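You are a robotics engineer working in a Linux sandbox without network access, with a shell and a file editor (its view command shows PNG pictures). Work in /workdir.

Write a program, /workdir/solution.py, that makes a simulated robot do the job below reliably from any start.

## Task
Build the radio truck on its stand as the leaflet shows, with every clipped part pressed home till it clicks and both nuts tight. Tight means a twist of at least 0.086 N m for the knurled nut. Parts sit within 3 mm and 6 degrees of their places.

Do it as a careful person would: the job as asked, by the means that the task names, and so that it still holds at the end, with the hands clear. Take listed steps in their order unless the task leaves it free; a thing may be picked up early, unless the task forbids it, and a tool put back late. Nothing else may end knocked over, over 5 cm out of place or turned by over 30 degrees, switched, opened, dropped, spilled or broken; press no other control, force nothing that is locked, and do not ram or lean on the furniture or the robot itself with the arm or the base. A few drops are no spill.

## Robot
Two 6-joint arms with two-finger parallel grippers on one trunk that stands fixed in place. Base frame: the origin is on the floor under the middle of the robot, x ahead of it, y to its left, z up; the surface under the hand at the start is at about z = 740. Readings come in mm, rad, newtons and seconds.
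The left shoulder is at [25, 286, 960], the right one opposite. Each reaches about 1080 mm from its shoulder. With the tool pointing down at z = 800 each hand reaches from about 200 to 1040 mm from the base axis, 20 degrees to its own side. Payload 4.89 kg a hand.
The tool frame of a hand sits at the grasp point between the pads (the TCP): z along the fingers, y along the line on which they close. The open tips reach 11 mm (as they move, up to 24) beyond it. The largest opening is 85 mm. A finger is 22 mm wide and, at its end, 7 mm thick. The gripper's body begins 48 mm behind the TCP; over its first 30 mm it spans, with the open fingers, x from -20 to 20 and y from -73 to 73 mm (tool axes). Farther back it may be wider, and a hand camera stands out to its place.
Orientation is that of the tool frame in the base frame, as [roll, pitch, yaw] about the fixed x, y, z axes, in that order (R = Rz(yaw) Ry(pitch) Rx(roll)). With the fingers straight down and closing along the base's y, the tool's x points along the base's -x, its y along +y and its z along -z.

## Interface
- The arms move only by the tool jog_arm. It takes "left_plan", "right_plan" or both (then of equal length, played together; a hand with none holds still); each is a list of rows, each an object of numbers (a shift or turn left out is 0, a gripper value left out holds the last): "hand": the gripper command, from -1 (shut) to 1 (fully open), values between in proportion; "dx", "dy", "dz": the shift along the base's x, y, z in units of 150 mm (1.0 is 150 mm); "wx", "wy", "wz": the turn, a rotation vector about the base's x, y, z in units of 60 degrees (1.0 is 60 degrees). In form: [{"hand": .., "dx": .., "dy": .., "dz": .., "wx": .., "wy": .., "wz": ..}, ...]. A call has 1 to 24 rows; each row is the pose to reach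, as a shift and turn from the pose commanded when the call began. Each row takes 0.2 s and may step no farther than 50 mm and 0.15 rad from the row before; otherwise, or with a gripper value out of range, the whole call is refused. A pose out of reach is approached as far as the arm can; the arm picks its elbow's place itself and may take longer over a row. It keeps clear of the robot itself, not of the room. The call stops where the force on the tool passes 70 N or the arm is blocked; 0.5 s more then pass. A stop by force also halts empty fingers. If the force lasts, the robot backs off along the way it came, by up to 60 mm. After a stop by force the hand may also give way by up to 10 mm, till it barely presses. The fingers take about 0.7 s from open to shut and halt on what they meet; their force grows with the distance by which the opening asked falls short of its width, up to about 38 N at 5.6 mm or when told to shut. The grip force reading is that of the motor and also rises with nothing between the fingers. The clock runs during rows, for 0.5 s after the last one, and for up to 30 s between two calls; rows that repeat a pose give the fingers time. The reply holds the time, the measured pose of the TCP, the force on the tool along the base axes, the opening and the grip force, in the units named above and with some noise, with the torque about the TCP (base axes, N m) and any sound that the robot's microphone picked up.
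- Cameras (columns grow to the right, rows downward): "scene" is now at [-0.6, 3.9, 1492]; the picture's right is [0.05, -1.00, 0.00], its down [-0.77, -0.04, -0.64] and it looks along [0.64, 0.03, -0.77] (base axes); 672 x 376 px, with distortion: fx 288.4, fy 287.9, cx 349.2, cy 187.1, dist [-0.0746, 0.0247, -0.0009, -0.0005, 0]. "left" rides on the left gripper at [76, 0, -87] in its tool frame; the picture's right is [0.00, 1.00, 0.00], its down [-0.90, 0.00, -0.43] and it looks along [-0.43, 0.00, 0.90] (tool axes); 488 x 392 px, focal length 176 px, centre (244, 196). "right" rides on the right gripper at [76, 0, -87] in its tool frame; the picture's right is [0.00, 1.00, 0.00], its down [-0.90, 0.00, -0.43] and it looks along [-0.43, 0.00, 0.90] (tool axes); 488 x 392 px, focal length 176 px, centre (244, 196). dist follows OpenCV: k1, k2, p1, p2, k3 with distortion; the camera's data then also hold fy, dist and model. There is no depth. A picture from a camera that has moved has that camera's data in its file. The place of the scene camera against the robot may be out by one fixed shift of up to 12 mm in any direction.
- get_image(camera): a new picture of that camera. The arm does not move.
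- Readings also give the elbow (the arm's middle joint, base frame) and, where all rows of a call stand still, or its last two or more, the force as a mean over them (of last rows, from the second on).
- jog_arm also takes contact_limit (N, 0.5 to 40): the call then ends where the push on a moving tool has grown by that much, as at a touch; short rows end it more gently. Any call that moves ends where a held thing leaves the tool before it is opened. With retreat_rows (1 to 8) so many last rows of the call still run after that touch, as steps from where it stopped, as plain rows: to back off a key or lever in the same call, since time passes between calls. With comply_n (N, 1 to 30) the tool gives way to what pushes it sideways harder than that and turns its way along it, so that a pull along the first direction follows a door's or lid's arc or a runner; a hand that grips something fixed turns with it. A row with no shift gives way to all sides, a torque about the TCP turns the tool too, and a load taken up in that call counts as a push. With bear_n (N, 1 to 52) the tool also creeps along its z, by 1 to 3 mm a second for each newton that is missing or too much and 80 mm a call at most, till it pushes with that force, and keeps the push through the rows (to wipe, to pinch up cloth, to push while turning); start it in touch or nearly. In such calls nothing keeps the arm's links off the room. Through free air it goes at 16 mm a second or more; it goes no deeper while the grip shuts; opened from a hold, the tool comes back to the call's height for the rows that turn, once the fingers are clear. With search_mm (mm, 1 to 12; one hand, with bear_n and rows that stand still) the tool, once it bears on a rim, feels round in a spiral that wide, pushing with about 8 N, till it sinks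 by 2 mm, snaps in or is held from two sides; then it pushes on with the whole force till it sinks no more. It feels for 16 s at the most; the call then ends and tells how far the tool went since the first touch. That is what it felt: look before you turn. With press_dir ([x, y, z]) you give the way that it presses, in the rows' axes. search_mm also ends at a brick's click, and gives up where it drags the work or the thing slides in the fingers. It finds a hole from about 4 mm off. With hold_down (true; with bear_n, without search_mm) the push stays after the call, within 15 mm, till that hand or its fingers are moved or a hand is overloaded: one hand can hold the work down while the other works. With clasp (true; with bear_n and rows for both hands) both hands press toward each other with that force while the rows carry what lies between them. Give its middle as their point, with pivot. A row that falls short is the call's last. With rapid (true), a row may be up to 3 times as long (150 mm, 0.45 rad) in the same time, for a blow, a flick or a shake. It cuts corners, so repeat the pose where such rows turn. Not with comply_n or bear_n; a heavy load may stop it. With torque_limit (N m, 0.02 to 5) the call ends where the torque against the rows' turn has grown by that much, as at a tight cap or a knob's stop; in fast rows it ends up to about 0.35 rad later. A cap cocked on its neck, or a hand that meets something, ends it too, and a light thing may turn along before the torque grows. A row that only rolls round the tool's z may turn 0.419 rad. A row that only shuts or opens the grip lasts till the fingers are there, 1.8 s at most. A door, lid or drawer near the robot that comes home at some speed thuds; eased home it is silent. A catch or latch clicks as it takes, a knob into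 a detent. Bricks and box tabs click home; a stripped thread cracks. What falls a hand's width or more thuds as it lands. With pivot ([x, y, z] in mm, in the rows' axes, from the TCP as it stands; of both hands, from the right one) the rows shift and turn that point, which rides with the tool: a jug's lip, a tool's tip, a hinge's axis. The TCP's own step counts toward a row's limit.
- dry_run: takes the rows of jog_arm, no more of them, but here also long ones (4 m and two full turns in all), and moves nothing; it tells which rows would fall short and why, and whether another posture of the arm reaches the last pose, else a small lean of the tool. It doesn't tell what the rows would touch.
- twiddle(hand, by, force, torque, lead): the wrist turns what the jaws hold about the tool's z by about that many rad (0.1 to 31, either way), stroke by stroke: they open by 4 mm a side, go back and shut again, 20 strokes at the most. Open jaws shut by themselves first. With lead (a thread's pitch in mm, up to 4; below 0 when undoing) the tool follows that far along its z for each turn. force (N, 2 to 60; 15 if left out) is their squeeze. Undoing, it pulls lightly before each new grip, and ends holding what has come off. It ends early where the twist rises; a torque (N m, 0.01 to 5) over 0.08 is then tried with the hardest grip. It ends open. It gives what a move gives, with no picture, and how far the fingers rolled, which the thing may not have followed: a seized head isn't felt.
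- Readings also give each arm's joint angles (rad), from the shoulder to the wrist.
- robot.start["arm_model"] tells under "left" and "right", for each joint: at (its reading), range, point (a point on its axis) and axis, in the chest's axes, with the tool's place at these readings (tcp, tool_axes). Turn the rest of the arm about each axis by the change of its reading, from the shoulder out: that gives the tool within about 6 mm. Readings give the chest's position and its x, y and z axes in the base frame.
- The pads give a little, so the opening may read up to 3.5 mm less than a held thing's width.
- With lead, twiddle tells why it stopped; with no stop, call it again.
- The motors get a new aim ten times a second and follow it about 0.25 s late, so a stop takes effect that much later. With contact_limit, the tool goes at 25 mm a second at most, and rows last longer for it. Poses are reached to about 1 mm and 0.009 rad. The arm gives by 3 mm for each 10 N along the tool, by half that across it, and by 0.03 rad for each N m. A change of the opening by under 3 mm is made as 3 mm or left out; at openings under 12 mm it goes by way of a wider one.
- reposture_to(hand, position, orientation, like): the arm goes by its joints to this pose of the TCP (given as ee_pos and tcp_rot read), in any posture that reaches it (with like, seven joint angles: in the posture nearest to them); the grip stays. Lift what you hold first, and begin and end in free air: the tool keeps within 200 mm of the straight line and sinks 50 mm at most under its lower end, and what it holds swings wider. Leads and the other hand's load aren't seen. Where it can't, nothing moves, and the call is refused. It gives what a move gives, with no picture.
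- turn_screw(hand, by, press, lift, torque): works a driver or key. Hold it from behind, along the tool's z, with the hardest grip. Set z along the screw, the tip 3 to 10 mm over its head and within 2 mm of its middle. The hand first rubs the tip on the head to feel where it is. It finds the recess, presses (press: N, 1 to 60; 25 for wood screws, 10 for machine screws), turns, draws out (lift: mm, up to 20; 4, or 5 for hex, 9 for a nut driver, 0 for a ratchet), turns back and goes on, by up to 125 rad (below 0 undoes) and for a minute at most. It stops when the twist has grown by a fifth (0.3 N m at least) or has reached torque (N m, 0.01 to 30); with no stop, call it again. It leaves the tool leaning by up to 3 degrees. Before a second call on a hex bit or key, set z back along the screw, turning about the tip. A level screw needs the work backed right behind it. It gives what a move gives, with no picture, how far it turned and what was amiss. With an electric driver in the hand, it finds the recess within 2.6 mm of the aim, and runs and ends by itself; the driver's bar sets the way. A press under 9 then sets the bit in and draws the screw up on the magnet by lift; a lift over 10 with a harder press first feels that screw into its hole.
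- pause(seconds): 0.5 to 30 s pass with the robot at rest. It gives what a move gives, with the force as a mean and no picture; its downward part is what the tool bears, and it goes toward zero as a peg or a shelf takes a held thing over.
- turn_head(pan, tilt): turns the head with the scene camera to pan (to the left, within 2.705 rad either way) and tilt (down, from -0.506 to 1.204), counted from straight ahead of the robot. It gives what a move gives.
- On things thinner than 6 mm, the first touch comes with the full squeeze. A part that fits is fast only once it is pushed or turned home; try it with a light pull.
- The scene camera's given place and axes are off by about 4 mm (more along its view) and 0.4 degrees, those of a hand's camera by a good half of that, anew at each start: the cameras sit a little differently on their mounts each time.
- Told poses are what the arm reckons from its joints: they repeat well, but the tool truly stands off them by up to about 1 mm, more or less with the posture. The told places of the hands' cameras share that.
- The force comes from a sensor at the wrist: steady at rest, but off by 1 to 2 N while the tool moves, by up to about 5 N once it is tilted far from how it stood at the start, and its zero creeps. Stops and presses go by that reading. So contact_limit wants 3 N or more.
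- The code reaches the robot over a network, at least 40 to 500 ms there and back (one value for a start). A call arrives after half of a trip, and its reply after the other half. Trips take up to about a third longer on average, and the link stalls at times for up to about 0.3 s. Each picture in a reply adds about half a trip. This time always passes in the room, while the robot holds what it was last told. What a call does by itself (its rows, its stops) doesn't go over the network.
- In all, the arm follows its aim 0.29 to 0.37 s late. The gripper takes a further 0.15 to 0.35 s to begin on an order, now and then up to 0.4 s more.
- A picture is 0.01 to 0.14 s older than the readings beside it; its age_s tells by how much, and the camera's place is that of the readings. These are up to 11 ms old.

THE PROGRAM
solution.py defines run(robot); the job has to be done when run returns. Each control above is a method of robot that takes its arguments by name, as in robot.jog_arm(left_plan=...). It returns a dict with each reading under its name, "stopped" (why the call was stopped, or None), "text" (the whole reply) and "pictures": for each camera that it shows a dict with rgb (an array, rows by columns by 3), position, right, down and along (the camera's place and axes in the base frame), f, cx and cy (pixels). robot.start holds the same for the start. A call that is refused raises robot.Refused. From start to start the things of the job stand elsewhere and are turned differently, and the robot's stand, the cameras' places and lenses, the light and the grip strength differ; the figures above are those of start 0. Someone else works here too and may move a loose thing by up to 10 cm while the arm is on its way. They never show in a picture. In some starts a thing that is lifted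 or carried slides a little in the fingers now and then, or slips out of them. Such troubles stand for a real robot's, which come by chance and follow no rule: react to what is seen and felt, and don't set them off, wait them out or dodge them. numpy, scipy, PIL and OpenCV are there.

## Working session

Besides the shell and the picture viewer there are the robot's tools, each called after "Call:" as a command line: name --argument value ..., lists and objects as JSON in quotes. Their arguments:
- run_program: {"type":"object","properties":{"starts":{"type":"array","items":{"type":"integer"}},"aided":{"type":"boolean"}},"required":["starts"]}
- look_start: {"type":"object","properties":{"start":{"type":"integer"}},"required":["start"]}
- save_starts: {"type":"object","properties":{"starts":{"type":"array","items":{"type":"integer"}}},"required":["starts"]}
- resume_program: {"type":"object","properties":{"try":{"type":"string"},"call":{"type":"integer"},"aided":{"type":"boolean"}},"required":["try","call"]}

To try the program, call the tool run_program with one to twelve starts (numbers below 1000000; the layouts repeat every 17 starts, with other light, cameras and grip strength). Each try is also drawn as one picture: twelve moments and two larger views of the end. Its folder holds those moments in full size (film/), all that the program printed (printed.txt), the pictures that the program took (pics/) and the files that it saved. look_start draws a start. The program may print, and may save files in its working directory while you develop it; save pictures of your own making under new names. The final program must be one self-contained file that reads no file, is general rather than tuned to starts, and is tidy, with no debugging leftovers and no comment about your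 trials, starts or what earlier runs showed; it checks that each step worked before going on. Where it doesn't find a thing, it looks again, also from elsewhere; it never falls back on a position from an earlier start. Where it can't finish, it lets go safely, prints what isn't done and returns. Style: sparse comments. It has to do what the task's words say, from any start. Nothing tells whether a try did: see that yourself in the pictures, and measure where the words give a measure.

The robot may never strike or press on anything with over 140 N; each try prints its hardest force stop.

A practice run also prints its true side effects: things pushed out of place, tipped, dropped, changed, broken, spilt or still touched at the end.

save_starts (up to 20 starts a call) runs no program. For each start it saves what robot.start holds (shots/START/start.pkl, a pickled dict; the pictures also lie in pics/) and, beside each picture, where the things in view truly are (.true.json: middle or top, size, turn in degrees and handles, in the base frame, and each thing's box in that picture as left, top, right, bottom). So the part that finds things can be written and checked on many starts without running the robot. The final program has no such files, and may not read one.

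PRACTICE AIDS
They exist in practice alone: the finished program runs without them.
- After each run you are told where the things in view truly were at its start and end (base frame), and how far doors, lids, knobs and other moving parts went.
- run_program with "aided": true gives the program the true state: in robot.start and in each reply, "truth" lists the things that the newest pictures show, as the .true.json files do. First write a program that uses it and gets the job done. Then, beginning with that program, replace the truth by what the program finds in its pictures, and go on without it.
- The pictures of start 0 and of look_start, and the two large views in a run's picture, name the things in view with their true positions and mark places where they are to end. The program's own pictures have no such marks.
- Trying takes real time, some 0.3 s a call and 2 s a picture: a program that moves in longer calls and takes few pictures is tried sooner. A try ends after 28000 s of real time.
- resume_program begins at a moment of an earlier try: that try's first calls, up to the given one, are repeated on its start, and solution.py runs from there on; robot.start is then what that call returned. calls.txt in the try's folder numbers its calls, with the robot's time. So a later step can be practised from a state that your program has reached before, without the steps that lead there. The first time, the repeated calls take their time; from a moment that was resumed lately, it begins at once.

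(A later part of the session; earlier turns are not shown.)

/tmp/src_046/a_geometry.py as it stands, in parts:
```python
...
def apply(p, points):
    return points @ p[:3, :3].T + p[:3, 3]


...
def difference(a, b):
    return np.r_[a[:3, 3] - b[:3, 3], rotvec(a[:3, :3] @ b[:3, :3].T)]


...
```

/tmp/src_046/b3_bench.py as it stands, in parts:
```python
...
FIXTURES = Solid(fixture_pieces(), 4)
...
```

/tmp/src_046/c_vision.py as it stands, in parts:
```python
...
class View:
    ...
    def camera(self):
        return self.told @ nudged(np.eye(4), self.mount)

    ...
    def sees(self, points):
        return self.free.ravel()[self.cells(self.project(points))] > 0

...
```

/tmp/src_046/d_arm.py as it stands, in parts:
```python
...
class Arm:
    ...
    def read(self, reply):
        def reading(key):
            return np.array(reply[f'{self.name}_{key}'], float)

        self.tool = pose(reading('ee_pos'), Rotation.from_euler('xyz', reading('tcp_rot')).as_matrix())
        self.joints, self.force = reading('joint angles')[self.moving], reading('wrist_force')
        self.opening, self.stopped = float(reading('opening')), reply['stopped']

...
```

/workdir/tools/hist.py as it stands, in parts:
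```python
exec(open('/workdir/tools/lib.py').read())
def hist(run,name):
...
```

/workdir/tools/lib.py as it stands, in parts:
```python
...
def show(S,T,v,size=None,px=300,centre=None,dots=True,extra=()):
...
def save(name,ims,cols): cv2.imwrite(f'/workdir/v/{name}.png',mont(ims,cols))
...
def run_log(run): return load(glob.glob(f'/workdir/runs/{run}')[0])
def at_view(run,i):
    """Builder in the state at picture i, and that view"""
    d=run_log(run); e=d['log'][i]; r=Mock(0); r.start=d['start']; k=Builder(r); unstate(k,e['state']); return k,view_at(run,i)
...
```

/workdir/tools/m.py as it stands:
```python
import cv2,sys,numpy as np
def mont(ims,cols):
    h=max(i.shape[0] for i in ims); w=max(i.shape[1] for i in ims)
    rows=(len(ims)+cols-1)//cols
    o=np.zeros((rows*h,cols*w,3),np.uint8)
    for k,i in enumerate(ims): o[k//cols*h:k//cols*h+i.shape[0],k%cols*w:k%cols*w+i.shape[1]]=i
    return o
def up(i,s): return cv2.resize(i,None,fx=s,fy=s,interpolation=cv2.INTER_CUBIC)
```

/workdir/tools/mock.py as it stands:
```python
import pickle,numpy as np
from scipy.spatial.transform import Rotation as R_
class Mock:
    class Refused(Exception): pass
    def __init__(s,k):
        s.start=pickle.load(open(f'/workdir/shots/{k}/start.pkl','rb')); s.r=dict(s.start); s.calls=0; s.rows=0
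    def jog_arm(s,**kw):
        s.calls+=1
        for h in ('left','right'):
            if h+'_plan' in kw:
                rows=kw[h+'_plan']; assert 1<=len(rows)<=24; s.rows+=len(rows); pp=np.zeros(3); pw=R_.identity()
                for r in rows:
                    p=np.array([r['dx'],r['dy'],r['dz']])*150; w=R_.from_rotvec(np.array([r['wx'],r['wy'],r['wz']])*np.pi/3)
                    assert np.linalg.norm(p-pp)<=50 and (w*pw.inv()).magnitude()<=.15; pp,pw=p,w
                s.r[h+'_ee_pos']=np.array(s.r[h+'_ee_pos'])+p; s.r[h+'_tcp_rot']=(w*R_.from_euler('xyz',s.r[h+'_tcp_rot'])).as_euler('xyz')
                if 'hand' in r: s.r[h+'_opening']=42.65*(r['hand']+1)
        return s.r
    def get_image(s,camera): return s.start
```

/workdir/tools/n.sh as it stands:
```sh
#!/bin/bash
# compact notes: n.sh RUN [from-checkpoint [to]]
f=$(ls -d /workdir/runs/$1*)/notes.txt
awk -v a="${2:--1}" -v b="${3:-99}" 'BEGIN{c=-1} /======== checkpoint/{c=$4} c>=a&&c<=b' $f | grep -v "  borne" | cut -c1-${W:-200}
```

```bash
cd /workdir; W=230 tools/n.sh 047_start217 15 | cut -c1-230 | head -70; echo; W=230 tools/n.sh 047_start216 0 | grep -B12 -A6 "off aim" | cut -c1-230 | head -70
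```

```text
[844] ======== checkpoint 15 stopper cpu 213
[856] examine stopper [139, 140, 141] [59.7 -186.1 -33.8] [-0. -0. -118.] s0.86 m0.69 moved 0.3
[856] -- mount stopper right [0. 0. 21.5] [180. 0. 0.] 13.4 2.6
[860] hover 142 [0.1 0.1 0. 0. -0. -0. ] s0.83 l20 [0.7 0. ]
[863] gripped 14.0 13.4 [-0.4 0. -0.7] [1.5 0.6 1.4]
[867] held 143 stopper [0.3 -0. -0.2 -0. 0.4 0. ] s0.77 l14 [0.1 0. ] first 0.00
[867] truck [-0.4 -0.8 -0. 0. 0. -0.3] s0.57 l858
[869] touch [-0.4 0.2 2.8] [1.2 -0.2 4.9]
[870] borne 11 [103.7 -0.3 74. ] [-179.8 0.5 -59.8] [0.2 -0.6 10.6]
[877] fingertips [0.3 -0.6 1.6] [0.8 0.2 2.3]
[878] borne 12 [104.6 0.8 82.5] [179.9 0.1 -59.8] [-0.4 -0.6 12.3]
[879] borne 16 [104.5 0.9 82.4] [179.9 0.3 -59.9] [0.4 -0.7 15.8]
[880] borne 20 [104.5 1. 82.2] [-179.9 0.3 -59.9] [-0.9 -1.3 19.5]
[881] > jog_arm {'bear_n': 24}  | heard: snap
[881] borne 24 [104.3 1.2 80.9] [179.9 0.2 -59.8] [-3.6 -2.7 23.7]
[883] ======== checkpoint 16 aerial cpu 222
[893] examine aerial [144, 145, 146] [255.9 16.4 -26.8] [-0. 0. 26.2] s0.78 m0.04 moved 1.2
[893] -- mount aerial right [5.6 0. 43.7] [180. -15. 180.] 8.2 5.6
[898] hover 147 [-0.2 0.4 0. -0. 0.1 -0. ] s0.70 l61 [0.6 0. ]
[901] gripped 8.8 8.2 [-0.1 -0. 0.1] [1.5 -0.6 1.6]
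[910] holding [-62.7 -28.1 66. ] [-160.3 0.2 -90. ] [-2.1 0.3 8.3]
[911] held 148 aerial [-1.2 -0.1 7.3 -0.4 12.1 -0.1] s0.71 l52 [0.6 0.1] SLID 0.19
[911] truck [0.7 0.2 0.2 0. 0. 0.1] s0.47 l653
[913] touch [0.7 -0.6 -0.2] [3. -2.5 3.9]
[914] borne 11 [64. 24.2 92.5] [-179.7 -2.6 -120.3] [3.1 -1.2 10. ]
[915] borne 14 [63.8 24.5 92.1] [-179.6 -2.5 -120.3] [2.1 -3.7 13.4]
[916] borne 17 [63.7 24.6 91.7] [-179.7 -2.5 -120.3] [2.5 -2.2 15.5]
[917] borne 20 [63.7 25.1 91.1] [-179.7 -2.3 -120.3] [3.8 -3.6 19. ]
[921] !! TAKE OFF aerial
[936] examine aerial [149, 150, 151] [72.4 27. 45.2] [-0.7 -0.1 65.3] s0.75 m-0.15 moved 1.3
[936] !! TROUBLE there is no room to take the aerial
[944] examine aerial [152, 153, 154] [72.2 27.2 45.3] [-0.6 -0.3 65.2] s0.73 m0.05 moved 0.2
[944] -- mount aerial right [7.5 0. 41. ] [180. -22.5 180. ] 8.2 6.2
[948] hover 155 [0.1 0.7 0. -0. 0. -0. ] s0.58 l24 [0.1 0.1]
[951] gripped 8.8 8.2 [-0.1 -0. -0.5] [0.5 0.6 0. ]
[961] holding [-63.4 -27.7 65.9] [-160. 0.2 -90.4] [-1.4 -0.3 6.7]
[962] held 156 aerial [1.1 -0. 0.7 -0.3 -1.2 -0.1] s0.68 l14 [0.6 0. ] first 0.01
[962] truck [-0.1 0.5 0. 0. -0. -0.1] s0.46 l587
[964] touch [0.2 -0. 10.3] [-0.1 0.2 5.8]
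[965] > jog_arm {'bear_n': 8, 'search_mm': 3} stopped in row 5 (right hand): it sank and bears again, or is held from two sides | the right tool went since the first touch: [-1.7, 2.9, -9.1]
[965] SEARCHED [-1.3 3. 1.4] [-0.3 -0.4 2.8]
[966] borne 11 [70.9 31.3 82.7] [-179.5 -23.8 -150.1] [-0.5 -0.4 10.7]
[967] borne 14 [70.9 31.5 82.2] [-179.4 -23.8 -150.1] [-1. -0.5 12.7]
[968] > jog_arm {'bear_n': 17}  | heard: snap
[968] borne 17 [71.5 31.7 81. ] [-179.5 -24. -150. ] [-2.4 -0.8 16.6]
[972] ======== checkpoint 17 lamp bar cpu 245
[987] examine lamp bar [157, 158, 159] [240. 101.9 -21. ] [0. -0. 120.3] s0.79 m0.64 moved 0.6
[987] -- mount lamp bar right [0. 0. 18.1] [180. 0. 180.] 50 2.5
[991] hover 160 [0.2 0. -0. -0. 0. -0.1] s0.77 l83 [0.7 0. ]
[994] gripped 50.0 50 [-0.3 -0. 0.1] [1.8 -0.6 1.1]
[999] held 161 lamp bar [0.4 -0.1 -0.3 -0.2 -1.5 0.1] s0.77 l84 [-0. 0.] first 0.00
[999] truck [0. 0.2 -0.1 -0. 0. 0.1] s0.54 l543
[1001] touch [0.2 0.1 2.4] [0.3 -0.7 5.7]
[1002] borne 11 [4.2 0.5 99.3] [180. -1.5 179.8] [0.1 -1.3 9.9]
[1003] borne 14 [3.8 0.9 98.8] [180. -1.4 180. ] [-0.4 -1.8 13.4]
[1004] > jog_arm {'bear_n': 17}  | heard: snap
[1004] borne 17 [3.7 0.5 98. ] [-179.9 -1.4 180. ] [-1.3 -2.1 16.7]
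[1007] ======== checkpoint 18 spoiler cpu 251
[1018] examine spoiler [162, 163, 164] [317.1 -158. -41.2] [0. 0. 58.6] s0.70 m0.89 moved 14.8
[1018] -- mount spoiler right [0. -2.1 39.6] [180. 7.5 -90. ] 30 3.0
[1022] hover 165 [0.1 0. -0.1 0. -0. 0.2] s0.83 l168 [0.9 0. ]
[1025] gripped 30.0 30 [-0.3 -0. -0.1] [0.8 -0.1 0.9]
[1029] held 166 spoiler [0.1 0.1 0.1 -0.1 0.3 -0.2] s0.67 l159 [0.1 0. ] first 0.00
[1029] truck [-0.1 -0.3 0.1 -0. 0. 0.2] s0.61 l1145
[1031] touch [0.1 0.1 0.5] [0.7 0.4 1. ]
[1032] borne 11 [-76.3 -2.3 83.6] [-179.9 8. -90.1] [-0.3 -0.4 10.7]
[1033] borne 14 [-76.1 -2.2 83.4] [-179.9 8.3 -90.1] [0.8 -0.7 12.2]
[1034] > jog_arm {'bear_n': 17}  | heard: snap
[1034] borne 17 [-76.4 -2.4 82.5] [-179.6 8.3 -90.1] [1.2 -0.6 14.4]
[1040] DONE [] cpu 257

[1130] examine aerial [214, 215, 216] [255.7 17.2 -27. ] [-0. -0. -14.4] s0.71 m-0.37 moved 0.3
[1130] -- mount aerial right [-5.6 0. 43.7] [180. -15. 0.] 8.2 6.1
[1134] hover 217 [-0.1 0. 0. 0. 0. -0. ] s0.66 l60 [0.6 0. ]
[1137] gripped 8.8 8.2 [0.2 0. -0.1] [-0.5 0.9 0.8]
[1146] holding [-63.3 -28.1 66. ] [-159.7 0. -90.1] [-3.1 0.8 5.8]
[1147] held 218 aerial [-0. -0. -0.2 -0. -0.9 -0. ] s0.68 l37 [-0.2 0. ] first 0.00
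[1147] truck [0. 0.5 0.1 -0. 0. 0.3] s0.47 l568
[1149] touch [-0.5 -0.2 2.1] [1.1 -0.1 3.6]
[1150] borne 11 [63. 32.2 86.3] [-179.7 -15.8 -60.4] [0.7 -0.3 9.9]
[1151] borne 14 [62.9 32.7 85.8] [-179.8 -15.9 -60.4] [0. -0.9 13.4]
[1152] > jog_arm {'bear_n': 17}  | heard: snap
[1152] borne 17 [63.1 32.8 84.8] [-179.7 -15.8 -60.3] [1.6 -1.8 15.6]
[1156] off aim [-0.3 -0.5 -4.1 0.1 0.1 0.1] [-1. 0. -2.2]
[1156] ======== checkpoint 17 lamp bar cpu 278
[1163] > dry_run {}  | right hand would fall short: row 1, 2 (row 1: joint 3 at its end (1 is at the shoulder); short by 9.0 mm and 0.0 rad; another posture of the arm reaches the last pose)
[1164] > dry_run {}  | right hand would fall short: row 1 (row 1: joint 3 at its end (1 is at the shoulder); short by 57.0 mm and 0.0 rad; another posture of the arm reaches the last pose)
[1165] > dry_run {}  | right hand would fall short: row 1 (row 1: joint 3 at its end (1 is at the shoulder); short by 21.0 mm and 0.0 rad; another posture of the arm reaches the last pose)
[1166] > dry_run {}  | right hand would fall short: row 1, 2 (row 1: joint 3 at its end (1 is at the shoulder); short by 12.0 mm and 0.0 rad; another posture of the arm reaches the last pose)
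[1168] off aim [202.9 147.9 148.6 -44.7 0.1 -114.5] [0.5 -0.1 0.4]
[1168] !! TROUBLE the robot refused a move: row 1 steps farther than a row can; nothing moved
[1169] > dry_run {}  | right hand would fall short: row 1 (row 1: joint 3 at its end (1 is at the shoulder); short by 32.0 mm and 0.0 rad; another posture of the arm reaches the last pose)
[1170] > dry_run {}  | right hand would fall short: row 1, 2 (row 1: joint 3 at its end (1 is at the shoulder); short by 65.0 mm and 0.0 rad; another posture of the arm reaches the last pose)
[1171] > dry_run {}  | right hand would fall short: row 1 (row 1: joint 3 at its end (1 is at the shoulder); short by 42.0 mm and 0.0 rad; another posture of the arm reaches the last pose)
[1172] > dry_run {}  | right hand would fall short: row 1, 2 (row 1: joint 3 at its end (1 is at the shoulder); short by 74.0 mm and 0.0 rad; another posture of the arm reaches the last pose)
[1173] > dry_run {}  | right hand would fall short: row 1 (row 1: joint 3 at its end (1 is at the shoulder); short by 71.0 mm and 0.0 rad; another posture of the arm reaches the last pose)
```

```bash
cd /workdir; cat src/d_arm.py; W=230 tools/n.sh 047_start222 16 | cut -c1-230 | head -30; for r in runs/047_start*; do echo $r $(grep -h "mount aerial" $r/notes.txt | cut -c1-100); done
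```

```text
# ---------------------------------------------------------------- the arms

DOWN = turn(EY, 180)
WIDEST, ROWS = 85.3, 22


class Trouble(Exception):
    """A step did not go as planned; it can be tried anew."""


class Stuck(Exception):
    """The job cannot go on."""


# What a hand holds, where in the tool's frame, and how wide it is between the pads.
Load = collections.namedtuple('Load', 'thing held width')


class Arm:
    def __init__(self, robot, name, sounds):
        self.robot, self.name, self.sounds = robot, name, sounds
        self.side = 1 if name == 'left' else -1
        model = robot.start['arm_model'][name]
        chest = pose(robot.start['chest position'], np.transpose(robot.start['chest axes']))
        self.moving = [i for i, (low, high) in enumerate(model['range']) if high > low]
        self.zero, self.limits = np.array(model['at'])[self.moving], np.array(model['range'])[self.moving]
        self.points = apply(chest, np.array(model['point'])[self.moving])
        self.axes = unit(np.array(model['axis'])[self.moving] @ chest[:3, :3].T)
        self.home = chest @ pose(model['tcp'], Rotation.from_matrix(np.transpose(model['tool_axes'])).as_matrix())
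        self.mount, self.load, self.lost, self.balked = np.zeros(6), None, None, []
        self.parking = upright((340, 400 * self.side, 1270))
        self.read(robot.start)
        self.aim = self.tool

    def read(self, reply):
        def reading(key):
            return np.array(reply[f'{self.name}_{key}'], float)

        self.tool = pose(reading('ee_pos'), Rotation.from_euler('xyz', reading('tcp_rot')).as_matrix())
        self.joints, self.force = reading('joint angles')[self.moving], reading('wrist_force')
        self.opening, self.stopped = float(reading('opening')), reply['stopped']

    def ask(self, control, **arguments):
        try:
            reply = getattr(self.robot, control)(**arguments)
        except self.robot.Refused as refusal:
            raise Trouble(f'the robot refused a move: {refusal}') from refusal
        self.read(reply)
        self.sounds.update(sound for line in reply['text'].splitlines() if line.startswith('heard') for sound in ('snap', 'pop') if sound in line)
        return reply

    def chain(self, joints):
        """The tool's pose and the joints' points and axes."""
        moved, points, axes = np.eye(4), [], []
        for point, axis, turned in zip(self.points, self.axes, rotation(self.axes * (joints - self.zero)[:, None])):
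            points.append(apply(moved, point))
            axes.append(moved[:3, :3] @ axis)
            moved = moved @ pose(point - turned @ point, turned)
        return moved @ self.home, np.array(points), np.array(axes)

    def solve(self, goal, joints=None):
        """The joint angles for a pose of the tool, with the arm's posture kept; None where there are none."""
        joints = (self.zero if joints is None else joints).copy()
        for _ in range(25):
            tool, points, axes = self.chain(joints)
            twist = (swing(tool[:3, 2], goal[:3, 2]) @ tool[:3, :3]).T @ goal[:3, :3]
            roll = np.arctan2(twist[1, 0], twist[0, 0])
            joints[5] += roll * (axes[5] @ tool[:3, 2])
            error = difference(goal, tool @ turn(EZ, np.degrees(roll)))
            if np.linalg.norm(error * (1, 1, 1, 300, 300, 300)) < 0.3:
                joints[5] = (joints[5] + np.pi) % (2 * np.pi) - np.pi
                inside = (joints > self.limits[:, 0] + 0.04).all() and (joints < self.limits[:, 1] - 0.04).all()
                folded = joints[2] > 2.76 - 0.45 * max(0, joints[3] - 4.1) or joints[3] + joints[4] > 6.2
                return joints if inside and not folded and joints[2] > 0.3 and 0.4 < joints[4] < np.pi - 0.4 else None
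            step = np.linalg.lstsq(np.c_[np.cross(axes, tool[:3, 3] - points), axes].T, error, rcond=None)[0]
            joints += step / max(1, abs(step).max() / 0.5)
        return None

    def line(self, start, goal):
        """Poses along a straight line, turning the way that the joints allow."""
        first, last = self.solve(start), self.solve(goal)
        small = np.linalg.norm(difference(goal, start)[3:]) < 0.5
        if not small and (first is None or last is None):
            raise Trouble('a pose is out of reach')
        for count in itertools.count(max(1, int(np.ceil(distance(start, goal) / 45)))):
            shares = np.arange(1, count + 1) / count
            poses = [nudged(start, share * difference(goal, start)) for share in shares]
            if not small:
                for share, between in zip(shares[:-1], poses):
                    between[:3, :3] = self.chain(first + share * (last - first))[0][:3, :3]
            if max(np.linalg.norm(difference(a, b)[3:]) for a, b in itertools.pairwise([start] + poses)) < 0.14:
                return poses

    def rows(self, poses, **grip):
        """The poses as the rows of a plan; a turn goes on past the half without jumping round."""
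        steps = np.array([difference(p, self.aim) for p in poses])
        for last, turned in itertools.pairwise(steps[:, 3:]):
            if last @ turned < -4:
                turned *= 1 - 2 * np.pi / np.linalg.norm(turned)
        steps /= np.repeat((150, np.pi / 3), 3)
        return {f'{self.name}_plan': [dict(zip(('dx', 'dy', 'dz', 'wx', 'wy', 'wz'), step.tolist()), **grip) for step in steps]}

    def can_follow(self, poses):
        try:
            return len(poses) < 4 or 'fall short' not in self.robot.dry_run(**self.rows(poses[::-1 - (len(poses) - 1) // ROWS][::-1]))['text']
        except self.robot.Refused:
            return False

    def shuns(self, tool):
        """Whether the arm has lately failed to get to such a pose."""
        return any(distance(tool, other) < 70 and angle(tool[:3, 2], other[:3, 2]) < 20 for other in self.balked)

    def follow(self, poses, opening=None, rest=0, **options):
        """Moves through the poses and stays at the last for some rows; returns why it stopped, if it did."""
        poses = poses + poses[-1:] * rest
        grip = {} if opening is None else {'hand': float(np.clip(2 * opening / WIDEST - 1, -1, 1))}
        for first in range(0, len(poses), ROWS):
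            self.ask('jog_arm', **self.rows(poses[first:first + ROWS], **grip), **options)
            self.aim = poses[first:first + ROWS][-1]
            if np.linalg.norm(difference(self.tool, self.aim) * (1, 1, 1, 90, 90, 90)) > 4 or self.stopped or 'bear_n' in options:
                note('  off aim', difference(self.tool, self.aim) * [1, 1, 1, 57, 57, 57], self.force) if not self.stopped and 'bear_n' not in options else 0
                self.aim = self.tool
            if self.load and (self.opening < max(self.load.width - 4.5, 0.7 * self.load.width) or 'left the tool' in (self.stopped or '')):
                self.lost, self.load = self.load.thing, None
                raise Trouble(f'the {self.lost.kind} has slipped in the fingers')
            if self.stopped:
                break
        return self.stopped

    def move(self, goal, opening=None, rest=0, **options):
        return self.follow(self.line(self.aim, goal), opening, rest, **options)

    def rise(self, height, direction=EZ):
        self.move(pose(height * direction) @ self.aim, rest=1)
        self.aim = self.tool

    def settle(self, goal):
        """In free air: steers the measured pose onto the goal."""
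        self.move(goal, rest=1)
        error = difference(goal, self.tool)
        if np.linalg.norm(error[:3]) > 1.2 or np.linalg.norm(error[3:]) > 0.015:
            self.aim = self.tool
            self.move(goal, rest=1)
            note('settled', error * [1, 1, 1, 57, 57, 57], difference(self.tool, goal) * [1, 1, 1, 57, 57, 57])

    def bear(self, force, rest=4, **options):
        self.follow([self.aim], rest=rest, bear_n=force, press_dir=[0, 0, -1], **options)

    def grip(self, opening):
        self.follow([self.aim], opening)

    def look(self):
        return View(self.robot.get_image(camera=self.name)['pictures'][self.name], self.mount, self.tool, self.opening)


def upright(position, yaw=0.0, tilt=0.0):
    """The tool pointing down; a tilt leans it so that its camera comes lower and looks flatter."""
    return pose(position) @ turn(EZ, yaw) @ turn(EY, -tilt) @ DOWN


def viewpoint(target, yaw, tilt, height, aside=0):
    """The pose from which the camera, at this height above the target, sees it just beyond the fingers."""
    tool = upright((0, 0, 0), yaw, tilt)
    sight = tool[:3, :3] @ (-0.27, np.tan(np.radians(aside)), 1)
    return pose(target + sight * height / sight[2] - apply(tool, CAMERA[:3, 3])) @ tool
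[1070] ======== checkpoint 16 aerial cpu 270
[1080] examine aerial [195, 196, 197] [255.5 17. -26.8] [-0. 0. 0.6] s0.71 m-0.46 moved 0.5
[1080] -- mount aerial left [-5.6 0. 43.7] [180. -15. 0.] 8.2 8.9
[1087] hover 198 [0.2 -0. -0. -0.1 0. -0. ] s0.72 l59 [0.3 0. ]
[1090] gripped 8.9 8.2 [0.4 -0. -1.6] [2.5 -1.2 0.5]
[1097] > dry_run {}  | right hand would fall short: row 10, 11, 12, 13, 14, 15, 16 (row 10: the arm would meet the other arm; short by 33.0 mm and 0.017 rad; no clear posture reaches the last pose from here; it does with the tool 
[1098] > dry_run {}  | right hand would fall short: row 10, 11, 12, 13, 14, 15, 16, 17 (row 10: the arm would meet the other arm; short by 31.0 mm and 0.017 rad; no clear posture reaches the last pose from here; it does with the t
[1099] > dry_run {}  | right hand would fall short: row 10, 11, 12, 13, 14, 15, 16, 17, 18 (row 10: the arm would meet the other arm; short by 20.0 mm and 0.017 rad; no clear posture reaches the last pose from here; it does with t
[1100] > dry_run {}  | right hand would fall short: row 10, 11, 12, 13, 14, 15, 16, 17, 18 (row 10: the arm would meet the other arm; short by 23.0 mm and 0.017 rad; no clear posture reaches the last pose from here; it does with t
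[1101] > dry_run {}  | right hand would fall short: row 12, 13, 14, 15, 16, 17, 18 (row 12: the arm would meet the other arm; short by 39.0 mm and 0.017 rad; no clear posture reaches the last pose from here; it does with the tool 
[1102] > dry_run {}  | right hand would fall short: row 12, 13, 14, 15, 16, 17, 18, 19 (row 12: the arm would meet the other arm; short by 29.0 mm and 0.017 rad; no clear posture reaches the last pose from here; it does with the t
[1103] > dry_run {}  | right hand would fall short: row 9, 10, 11, 12 (row 9: the arm would meet the other arm; short by 48.0 mm and 0.017 rad; no clear posture reaches the last pose from here; it does with the tool turned by [0.3
[1104] > dry_run {}  | right hand would fall short: row 13, 14, 15, 16, 17, 18, 19, 20, 21 (row 13: the arm would meet the other arm; short by 29.0 mm and 0.017 rad; no clear posture reaches the last pose from here; it does with t
[1105] > dry_run {}  | right hand would fall short: row 14, 15, 16, 17, 18, 19, 20, 21 (row 14: the arm would meet the other arm; short by 47.0 mm and 0.035 rad; no clear posture reaches the last pose from here; it does with the t
[1106] > dry_run {}  | right hand would fall short: row 9, 10, 11, 12 (row 9: the arm would meet the other arm; short by 32.0 mm and 0.017 rad; no clear posture reaches the last pose from here; it does with the tool turned by [0.3
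[1107] > dry_run {}  | right hand would fall short: row 11, 12, 13, 14, 15, 16, 17, 18 (row 11: the arm would meet the other arm; short by 5.0 mm and 0.0 rad; no clear posture reaches the last pose from here; it does with the tool
[1108] > dry_run {}  | right hand would fall short: row 9, 10, 11, 12 (row 9: the arm would meet the other arm; short by 52.0 mm and 0.035 rad; no clear posture reaches the last pose from here; it does with the tool turned by [0.3
[1108] !! TROUBLE the right arm has no clear way
[1133] followed truck [-0.7 0.8 -0.1 -0. -0. 0.2] 0.53
[1149] off aim [1.2 -3.5 6. 0.7 0.1 0.1] [0.9 -15.2 13. ]
[1153] off aim [-1.7 3.8 -6.3 -0.6 0.6 0.2] [-1.6 -1. 0.6]
[1179] off aim [2.3 -5. 15.3 2.1 -2. -1.9] [7.8 -13.5 26.4]
[1182] off aim [-2.4 4.6 -15.4 3. -0.9 2.1] [2.7 -0.6 0.3]
[1206] standing aerial 0.1
[1206] SURVEY 199 228 [('spoiler', [378, 9, -1]), ('lamp bar', [139, -142, -26]), ('aerial', [-584, -329, -32])]
[1207] > dry_run {}  | left hand would fall short: row 15, 16, 17 (row 15: the arm would meet the robot's body; short by 42.0 mm and 0.017 rad; no clear posture reaches the last pose from here; it does with the tool turned by [0.0
[1208] > dry_run {}  | left hand would fall short: row 18, 19, 20, 21, 22 (row 18: the arm would meet the robot's body; short by 4.0 mm and 0.0 rad; no clear posture reaches the last pose from here; it does with the tool turned by
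[1209] > dry_run {}  | left hand would fall short: row 11, 12, 13 (row 11: the arm would meet the robot's body; short by 31.0 mm and 0.0 rad; no clear posture reaches the last pose from here; it does with the tool turned by [0.0, 
[1210] > dry_run {}  | left hand would fall short: row 18, 19, 20, 21 (row 18: the arm would meet the robot's body; short by 45.0 mm and 0.0 rad; no clear posture reaches the last pose from here; it does with the tool turned by [0
[1211] > dry_run {}  | left hand would fall short: row 17, 18, 19, 20 (row 17: the arm would meet the robot's body; short by 4.0 mm and 0.0 rad; no clear posture reaches the last pose from here; it does with the tool turned by [0.
runs/047_start212
runs/047_start213 [843] -- mount aerial right [5.6 0. 43.7] [180. 15. 0.] 8.2 5.5
runs/047_start214 [873] -- mount aerial right [5.6 0. 43.7] [180. 15. 0.] 8.2 5.6
runs/047_start215 [863] -- mount aerial right [-5.6 0. 43.7] [180. -15. 0.] 8.2 5.4 [1004] -- mount aerial right [-21.9 0. 34.3] [180. 45. 180.] 8.2 16.8
runs/047_start216 [1130] -- mount aerial right [-5.6 0. 43.7] [180. -15. 0.] 8.2 6.1
runs/047_start217 [893] -- mount aerial right [5.6 0. 43.7] [180. -15. 180.] 8.2 5.6 [944] -- mount aerial right [7.5 0. 41. ] [180. -22.5 180. ] 8.2 6.2
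runs/047_start218 [906] -- mount aerial right [-5.6 0. 43.7] [180. -15. 0.] 8.2 5.6
runs/047_start219 [936] -- mount aerial right [-5.6 0. 43.7] [180. -15. 0.] 8.2 5.5
runs/047_start220 [902] -- mount aerial right [5.6 0. 43.7] [180. -15. 180.] 8.2 5.5
runs/047_start221 [945] -- mount aerial right [-5.6 0. 43.7] [180. -15. 0.] 8.2 4.9
runs/047_start222 [1080] -- mount aerial left [-5.6 0. 43.7] [180. -15. 0.] 8.2 8.9
runs/047_start223 [1222] -- mount aerial right [-8.2 0. 42.8] [180. 22.5 180. ] 8.2 7.7
```

```bash
cd /workdir; grep -h "truck \[\|followed\|checkpoint\|TROUBLE\|off aim\|SEARCHED\|pop" runs/047_start217/notes.txt | cut -c1-150 | head -70; ls runs/047_start217 | head -20; cat tools/s.sh
```

```text
[88] ======== checkpoint 0 motor cpu 71
[108] truck [0.3 0.1 0.1 -0. 0. -0. ] s0.63 l522
[126] ======== checkpoint 1 geared axle cpu 83
[223] truck [0. 0.2 -0. -0. 0. 0. ] s0.69 l339
[229] ======== checkpoint 2 plain axle cpu 114
[282] truck [-0.8 -0.8 0.3 -0. -0. 0.4] s0.43 l581
[288] ======== checkpoint 3 keeper cpu 126
[310] truck [0.8 -1.6 0.2 -0. -0. -0.4] s0.53 l710
[318] ======== checkpoint 4 keeper cpu 132
[339] truck [-0.2 -0.4 0.4 -0. -0. -0. ] s0.57 l793
[346] ======== checkpoint 5 receiver cpu 138
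[394] truck [0.2 -0.8 0.3 -0. -0. 0. ] s0.53 l754
[402] ======== checkpoint 6 servo cpu 154
[451] truck [0.1 0.3 0.3 -0. -0. 0.1] s0.53 l700
[460] ======== checkpoint 7 battery cpu 166
[483] truck [-0.2 -0.6 0.1 -0. -0. 0. ] s0.58 l964
[489] ======== checkpoint 8 strap cpu 170
[511] truck [0.4 0.7 -0.1 -0. -0. 0. ] s0.55 l854
[517] ======== checkpoint 9 nut cpu 173
[538] truck [-0.3 -0. 0. -0. -0. 0. ] s0.57 l859
[610] ======== checkpoint 10 nut cpu 181
[631] truck [-0.7 -2.3 -0.1 -0.1 -0. -0.1] s0.60 l1543
[704] ======== checkpoint 11 bumper cpu 186
[729] truck [0.6 -0.1 -0. -0. 0. -0.5] s0.59 l397
[732] SEARCHED [0.3 -0.8 -0.2] [0. -0.8 1.8]
[738] ======== checkpoint 12 bumper cpu 194
[760] truck [-0.3 0. 0.1 0. -0. -0. ] s0.57 l944
[763] SEARCHED [-0.3 -0.4 1.2] [-0.4 -0.1 2.3]
[769] ======== checkpoint 13 body cpu 199
[785] truck [0.1 0. -0.2 0. -0. 0.2] s0.63 l1505
[800] SEARCHED [1.6 0.9 0.2] [-5.1 6.9 8.2]
[804] ======== checkpoint 14 stopper cpu 208
[828] truck [0.7 -0.7 0.2 -0. 0. 0.4] s0.54 l929
[844] ======== checkpoint 15 stopper cpu 213
[867] truck [-0.4 -0.8 -0. 0. 0. -0.3] s0.57 l858
[883] ======== checkpoint 16 aerial cpu 222
[911] truck [0.7 0.2 0.2 0. 0. 0.1] s0.47 l653
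[936] !! TROUBLE there is no room to take the aerial
[962] truck [-0.1 0.5 0. 0. -0. -0.1] s0.46 l587
[965] SEARCHED [-1.3 3. 1.4] [-0.3 -0.4 2.8]
[972] ======== checkpoint 17 lamp bar cpu 245
[999] truck [0. 0.2 -0.1 -0. 0. 0.1] s0.54 l543
[1007] ======== checkpoint 18 spoiler cpu 251
[1029] truck [-0.1 -0.3 0.1 -0. 0. 0.2] s0.61 l1145
calls.txt
cp_0.pkl
cp_1.pkl
cp_10.pkl
cp_11.pkl
cp_12.pkl
cp_13.pkl
cp_14.pkl
cp_15.pkl
cp_16.pkl
cp_17.pkl
cp_18.pkl
cp_2.pkl
cp_3.pkl
cp_4.pkl
cp_5.pkl
cp_6.pkl
cp_7.pkl
cp_8.pkl
cp_9.pkl
#!/bin/bash
# summary of a batch: s.sh RUNNO
for d in /workdir/runs/$1_*; do echo "== ${d##*/} $(tail -1 $d/calls.txt | cut -d' ' -f1-3) $(grep -h 'DONE' $d/notes.txt | cut -c1-120) rolled $(grep -h '] rolled' $d/notes.txt | cut -d' ' -f3 | xargs) surveys $(grep -c SURVEY $d/notes.txt)"; grep -E "!!|\] fast|off aim|heard.*(pop|crack|thud)" $d/notes.txt | cut -c1-${W:-130} | head -${N:-14}; done
```

```bash
cd /workdir; W=230 tools/n.sh 047_start216 17 | cut -c1-200 | head -50; W=200 tools/n.sh 047_start219 16 | cut -c1-200 | head -22; cat src/b3_bench.py
```

```text
[1156] ======== checkpoint 17 lamp bar cpu 278
[1163] > dry_run {}  | right hand would fall short: row 1, 2 (row 1: joint 3 at its end (1 is at the shoulder); short by 9.0 mm and 0.0 rad; another posture of the arm reaches the last pose)
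[1164] > dry_run {}  | right hand would fall short: row 1 (row 1: joint 3 at its end (1 is at the shoulder); short by 57.0 mm and 0.0 rad; another posture of the arm reaches the last pose)
[1165] > dry_run {}  | right hand would fall short: row 1 (row 1: joint 3 at its end (1 is at the shoulder); short by 21.0 mm and 0.0 rad; another posture of the arm reaches the last pose)
[1166] > dry_run {}  | right hand would fall short: row 1, 2 (row 1: joint 3 at its end (1 is at the shoulder); short by 12.0 mm and 0.0 rad; another posture of the arm reaches the last pose)
[1168] off aim [202.9 147.9 148.6 -44.7 0.1 -114.5] [0.5 -0.1 0.4]
[1168] !! TROUBLE the robot refused a move: row 1 steps farther than a row can; nothing moved
[1169] > dry_run {}  | right hand would fall short: row 1 (row 1: joint 3 at its end (1 is at the shoulder); short by 32.0 mm and 0.0 rad; another posture of the arm reaches the last pose)
[1170] > dry_run {}  | right hand would fall short: row 1, 2 (row 1: joint 3 at its end (1 is at the shoulder); short by 65.0 mm and 0.0 rad; another posture of the arm reaches the last pose)
[1171] > dry_run {}  | right hand would fall short: row 1 (row 1: joint 3 at its end (1 is at the shoulder); short by 42.0 mm and 0.0 rad; another posture of the arm reaches the last pose)
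[1172] > dry_run {}  | right hand would fall short: row 1, 2 (row 1: joint 3 at its end (1 is at the shoulder); short by 74.0 mm and 0.0 rad; another posture of the arm reaches the last pose)
[1173] > dry_run {}  | right hand would fall short: row 1 (row 1: joint 3 at its end (1 is at the shoulder); short by 71.0 mm and 0.0 rad; another posture of the arm reaches the last pose)
[1174] > dry_run {}  | right hand would fall short: row 1 (row 1: joint 3 at its end (1 is at the shoulder); short by 18.0 mm and 0.0 rad; another posture of the arm reaches the last pose)
[1184] examine lamp bar [219, 220, 221] [205.6 -180.5 -34.9] [-0. -0. -6.8] s0.69 m0.62 moved 1.4
[1184] -- mount lamp bar right [0. 0. 18.1] [180. 0. 0.] 50 2.2
[1189] hover 222 [-0.2 0.2 -0.1 0. -0. 0.1] s0.64 l116 [0.6 0. ]
[1192] gripped 50.0 50 [-0.3 -0. 0.3] [0. 0.5 0.9]
[1196] held 223 lamp bar [0.4 -0. -0.1 0.2 -1.4 -0.2] s0.48 l142 [0.3 0. ] first 0.00
[1196] truck [0.2 -0.1 0.1 0. 0. -0.1] s0.47 l639
[1198] touch [-0. 0.3 1.9] [-0.3 -0.1 6.2]
[1199] borne 11 [3.2 -0.1 99.3] [-179.8 -1.2 -0.2] [0.5 -0.4 10.1]
[1200] > jog_arm {'bear_n': 14}  | heard: snap
[1200] borne 14 [3.4 -0.2 97.9] [-179.8 -1.1 -0.2] [-0.6 -1.7 12. ]
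[1203] ======== checkpoint 18 spoiler cpu 286
[1213] examine spoiler [224, 225, 226] [338.9 -145.4 -41.3] [-0. 0. -130.7] s0.66 m0.91 moved 17.1
[1213] -- mount spoiler right [0. 0. 41.7] [180. 0. -90.] 30 3.3
[1217] hover 227 [-0.3 -0.2 -0.1 0.1 -0.1 -0.1] s0.68 l176 [0.9 0. ]
[1220] gripped 30.0 30 [-0. -0. -0.3] [0. 0.1 0.6]
[1225] held 228 spoiler [-0.4 0.1 0.5 0.2 -0.6 -0.1] s0.53 l173 [0.4 0. ] first 0.00
[1225] truck [-0.1 0.1 -0. 0. 0. -0. ] s0.54 l1042
[1227] touch [0.1 0.1 0.1] [-0.2 0.2 6.2]
[1228] borne 11 [-76. 0.3 85.9] [-179.9 -0.3 -90.3] [-1.6 -0.4 11.3]
[1229] borne 14 [-76.1 0.2 85.9] [-179.9 -0.3 -90.2] [-2.1 -1.1 14.8]
[1230] borne 17 [-76.1 0.1 85.8] [180. -0.2 -90.3] [-0.5 -0.7 16.5]
[1231] > jog_arm {'bear_n': 20}  | heard: snap
[1231] borne 20 [-76.4 0.3 85. ] [-179.8 -0.4 -90.3] [-2.5 1.5 19.1]
[1237] DONE [] cpu 292
[924] ======== checkpoint 16 aerial cpu 245
[936] examine aerial [153, 154, 155] [256.4 16.2 -26.9] [-0. 0. -3.8] s0.83 m-0.39 moved 0.5
[936] -- mount aerial right [-5.6 0. 43.7] [180. -15. 0.] 8.2 5.5
[940] hover 156 [0.4 0.1 0.1 0. 0.1 -0. ] s0.74 l57 [0.1 0. ]
[943] gripped 8.8 8.2 [-0.5 -0. 0.6] [0.6 0. 1.6]
[952] holding [-63.6 -27.6 65.8] [-160.1 0. -90.6] [-2.5 1.6 7.1]
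[953] held 157 aerial [-0.1 -0. -0.2 0.2 0. 0. ] s0.66 l50 [-0.3 0. ] first 0.00
[953] truck [-0.4 -1.2 0.1 0. 0. 0. ] s0.47 l552
[955] touch [0.2 0.3 1. ] [0.2 1.3 5.8]
[956] borne 11 [62.9 31.9 86.8] [180. -15. -60.] [-0.6 1. 10.7]
[957] borne 14 [63. 32.1 86.5] [179.9 -14.9 -60. ] [-1.2 2.8 13.4]
[958] > jog_arm {'bear_n': 17}  | heard: snap
[958] borne 17 [63. 32.5 84.9] [180. -15.1 -60. ] [-1.8 0.5 15.6]
[962] off aim [0. 0.1 -4.5 0.1 0.2 -0. ] [0. 0.6 -2.1]
[962] ======== checkpoint 17 lamp bar cpu 251
[976] examine lamp bar [158, 159, 160] [251.6 -53.8 -20.9] [-0. -0. -119.9] s0.77 m0.58 moved 0.7
[976] -- mount lamp bar right [0. 0. 18.1] [180. 0. 0.] 50 2.2
[980] hover 161 [0.1 -0.2 -0. 0. 0. -0.2] s0.69 l115 [0.6 0. ]
[983] gripped 50.0 50 [0.3 -0. -0.2] [0.2 0.4 0.7]
[988] held 162 lamp bar [0.3 -0. -0.8 0.3 -1.3 -0.3] s0.56 l140 [0.4 0. ] first 0.00
[988] truck [-0.3 0.2 0.1 -0.1 -0. -0.2] s0.50 l630
[990] touch [-0.2 0. 2.2] [-0.5 0.5 4.9]


# ---------------------------------------------------------------- the workplace, seen from the chassis on its stand

TABLE, BOARD_TOP = -41.0, -27.0
BOARD_SPAN = np.array([(-449, -128), (449, 172)])


def easel(x, foot):
    return hull([(end, y, z) for end in x for y, z in ((foot, TABLE), (foot + 156, 230), (foot + 220, TABLE))], WHITE)


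def room_solid(leaflet_span, leaflet_foot):
    return Solid([box((-900, 1500), (-900, 900), (-80, TABLE), WOOD), box((-900, -610), (-900, 900), (TABLE, 1200), GREY),
                  box((-900, 1500), (375, 900), (TABLE, 1200), GREY), box((295, 1500), (265, 400), (185, 255), WHITE),
                  easel(leaflet_span, leaflet_foot), easel((590, 1060), 158)], 40)


def fixture_pieces():
    def block(x, y, height):
        return box(x, y, (BOARD_TOP, BOARD_TOP + height), WOOD)

    pieces = [box(*BOARD_SPAN.T, (TABLE, BOARD_TOP), WOOD), block((241, 270), (3, 31), 15)]
    pieces += [block((x - 3.5, x + 3.5), (32, 152), 3) for x in (-329, -290, -244, -205)]
    pieces += [block((-401, -366), (y - 3, y + 3), 12) for y in (25, 48)] + [block((x - 12, x + 12), (-68, -28), 10) for x in (-263, -205)]
    pieces += [block((383, 387), (y - 2, y + 2), 8) for y in (0, -36)]
    for side in BOTH:
        pieces += [block(sided((26, 50), side), 46, 23.6), block(sided((138.5, 150), side), 15, 31)]
        pieces += [block(sided((26, 50), side), sided((34.5, 46), end), 31) for end in BOTH]
    return pieces


FIXTURES = Solid(fixture_pieces(), 4)
NEIGHBOURS = Solid([box((485, 610), (-135, -65), (TABLE, 0), GREEN), box((488, 592), (-22, 22), (TABLE, -3), WHITE),
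                    box((492, 558), (68, 108), (TABLE, 18), YELLOW)], 4)
LEAFLET = Solid([hull([(x, y + back, z - 36) for x in (-210, 210) for y, z in ((0, 0), (125, 216.5)) for back in (0, 3)], WHITE)], 8)
```

```bash
cd /workdir; grep -n "def chassis" -A32 src/b1_models.py | head -60; ls runs/047_start217/film runs/047_start217 | grep -v cp_ ; cat runs/047_start217/printed.txt | tail -20
```

```text
29:def chassis_pieces():
30-    pieces = [slab(138, 34, 10, (-2.6, 0), GREY), hull([(x, y, z) for x, y in ((110, -7), (110, 7), (118.5, 0)) for z in (0, THIN)], WHITE)]
31-    for side in BOTH:
32-        pieces.append(box((-76, 73), sided((31.4, 34), side), (0, 10.6), GREY))
33-        for x in (-88, 85):
34-            pieces.append(box((x - 3.3, x + 3.3), sided((24, 34), side), (0, 11.4), GREY))
35-            pieces += [hull([(x + end * (7.65 + a * (4.35 - cut)), side * (29 + b * (5 - cut)), z)
36-                             for a in BOTH for b in BOTH for z, cut in ((0, 0), (25.5, 0), (27.5, 1.1))], GREY) for end in BOTH]
37-        pieces += [post(129 * end, 15 * side, [(0, 2.3), (9, 2.3)]) for end in BOTH]
38-    pieces += brackets(-8, 0, 31.6, 16.6, 14, 5) + brackets(55, 15, 13.6, 8.7, 6, 3) + brackets(55, -15.7, 12.1, 6.6, 5, 4)
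39-    for x in (-106, 104):
40-        pieces += [post(x, 0, [(0, 4), (42, 4)]), post(x, 0, [(42, 2.5), (53, 2.5)])]
41-    for x in (-47, 31):
42-        pieces += [post(x, 0, [(0, 4), (18, 4)]), post(x, 0, [(18, 1.8), (33, 1.8)], ANY)]
43-    return pieces
44-
45-
46-def axle_pieces(outer, geared):
47-    pieces = [tube('y', (0, 0), (-35, 35), 2.8, ANY, 12), tube('y', (0, 0), (-12, 12), 4.8, BLACK, 12)]
48-    for side in BOTH:
49-        pieces += [rod('y', (0, 0), [(side * 39.3, 27), (side * 42, 29.6), (side * (outer - 3), 29.6), (side * outer, 27)], BLACK, 24),
50-                   tube('y', (0, 0), sided((39.1, outer + THIN), side), 18, ANY),
51-                   tube('y', (0, 0), sided((34.4, 39), side), 4.3, BLACK, 12)]
52-    if geared:
53-        pieces.append(tube('y', (0, 0), (15, 21), 13, WHITE))
54-    return pieces
55-
56-
57-def motor_pieces():
58-    return [rod('y', (0, 0), [(-15.5, 12), (9.5, 12), (11, 10.5)], METAL), tube('y', (0, 0), (-20.5, -15.5), 12, RED),
59-            tube('y', (0, 0), (-21, -20.5), 11.5, ANY), tube('y', (0, 0), (11, 15), 1.2, ANY, 8), tube('y', (0, 0), (15, 21), 8.5, YELLOW)]
60-
61-
runs/047_start217:
calls.txt
film
film.png
log.pkl
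notes.txt
pics
printed.txt
solution.py

runs/047_start217/film:
00_0s.png
01_70s.png
02_134s.png
03_236s.png
04_374s.png
05_581s.png
06_795s.png
07_1099s.png
08_1359s.png
09_1693s.png
10_1984s.png
11_2428s.png
undone []
```

```bash
cd /workdir; cat > /tmp/d217.py <<'E'
exec(open('/workdir/tools/lib.py').read())
run='047_start217*'
d=run_log(run)
ims=[]
for i in range(32,167):
    e=d['log'][i]
    k,v=at_view(run,i); sc=k.scene
    p=apply(sc.truck,np.array([140,0,0.]))
    if v.sees(p[None]).all() and np.linalg.norm(v.camera[:3,3]-p)<230:
        im=show(FIXTURES,sc.board,v,size=70,px=220,centre=(140,0,0),dots=False)
        cv2.putText(im,f"{i} {len(sc.fitted)} {difference(sc.truck,sc.board)[:3].round(1)}",(2,12),0,.4,(0,0,255),1); ims.append(im)
print(len(ims))
save('a',ims[-32:],8)
E
tools/py /tmp/d217.py
```

```text
14
```

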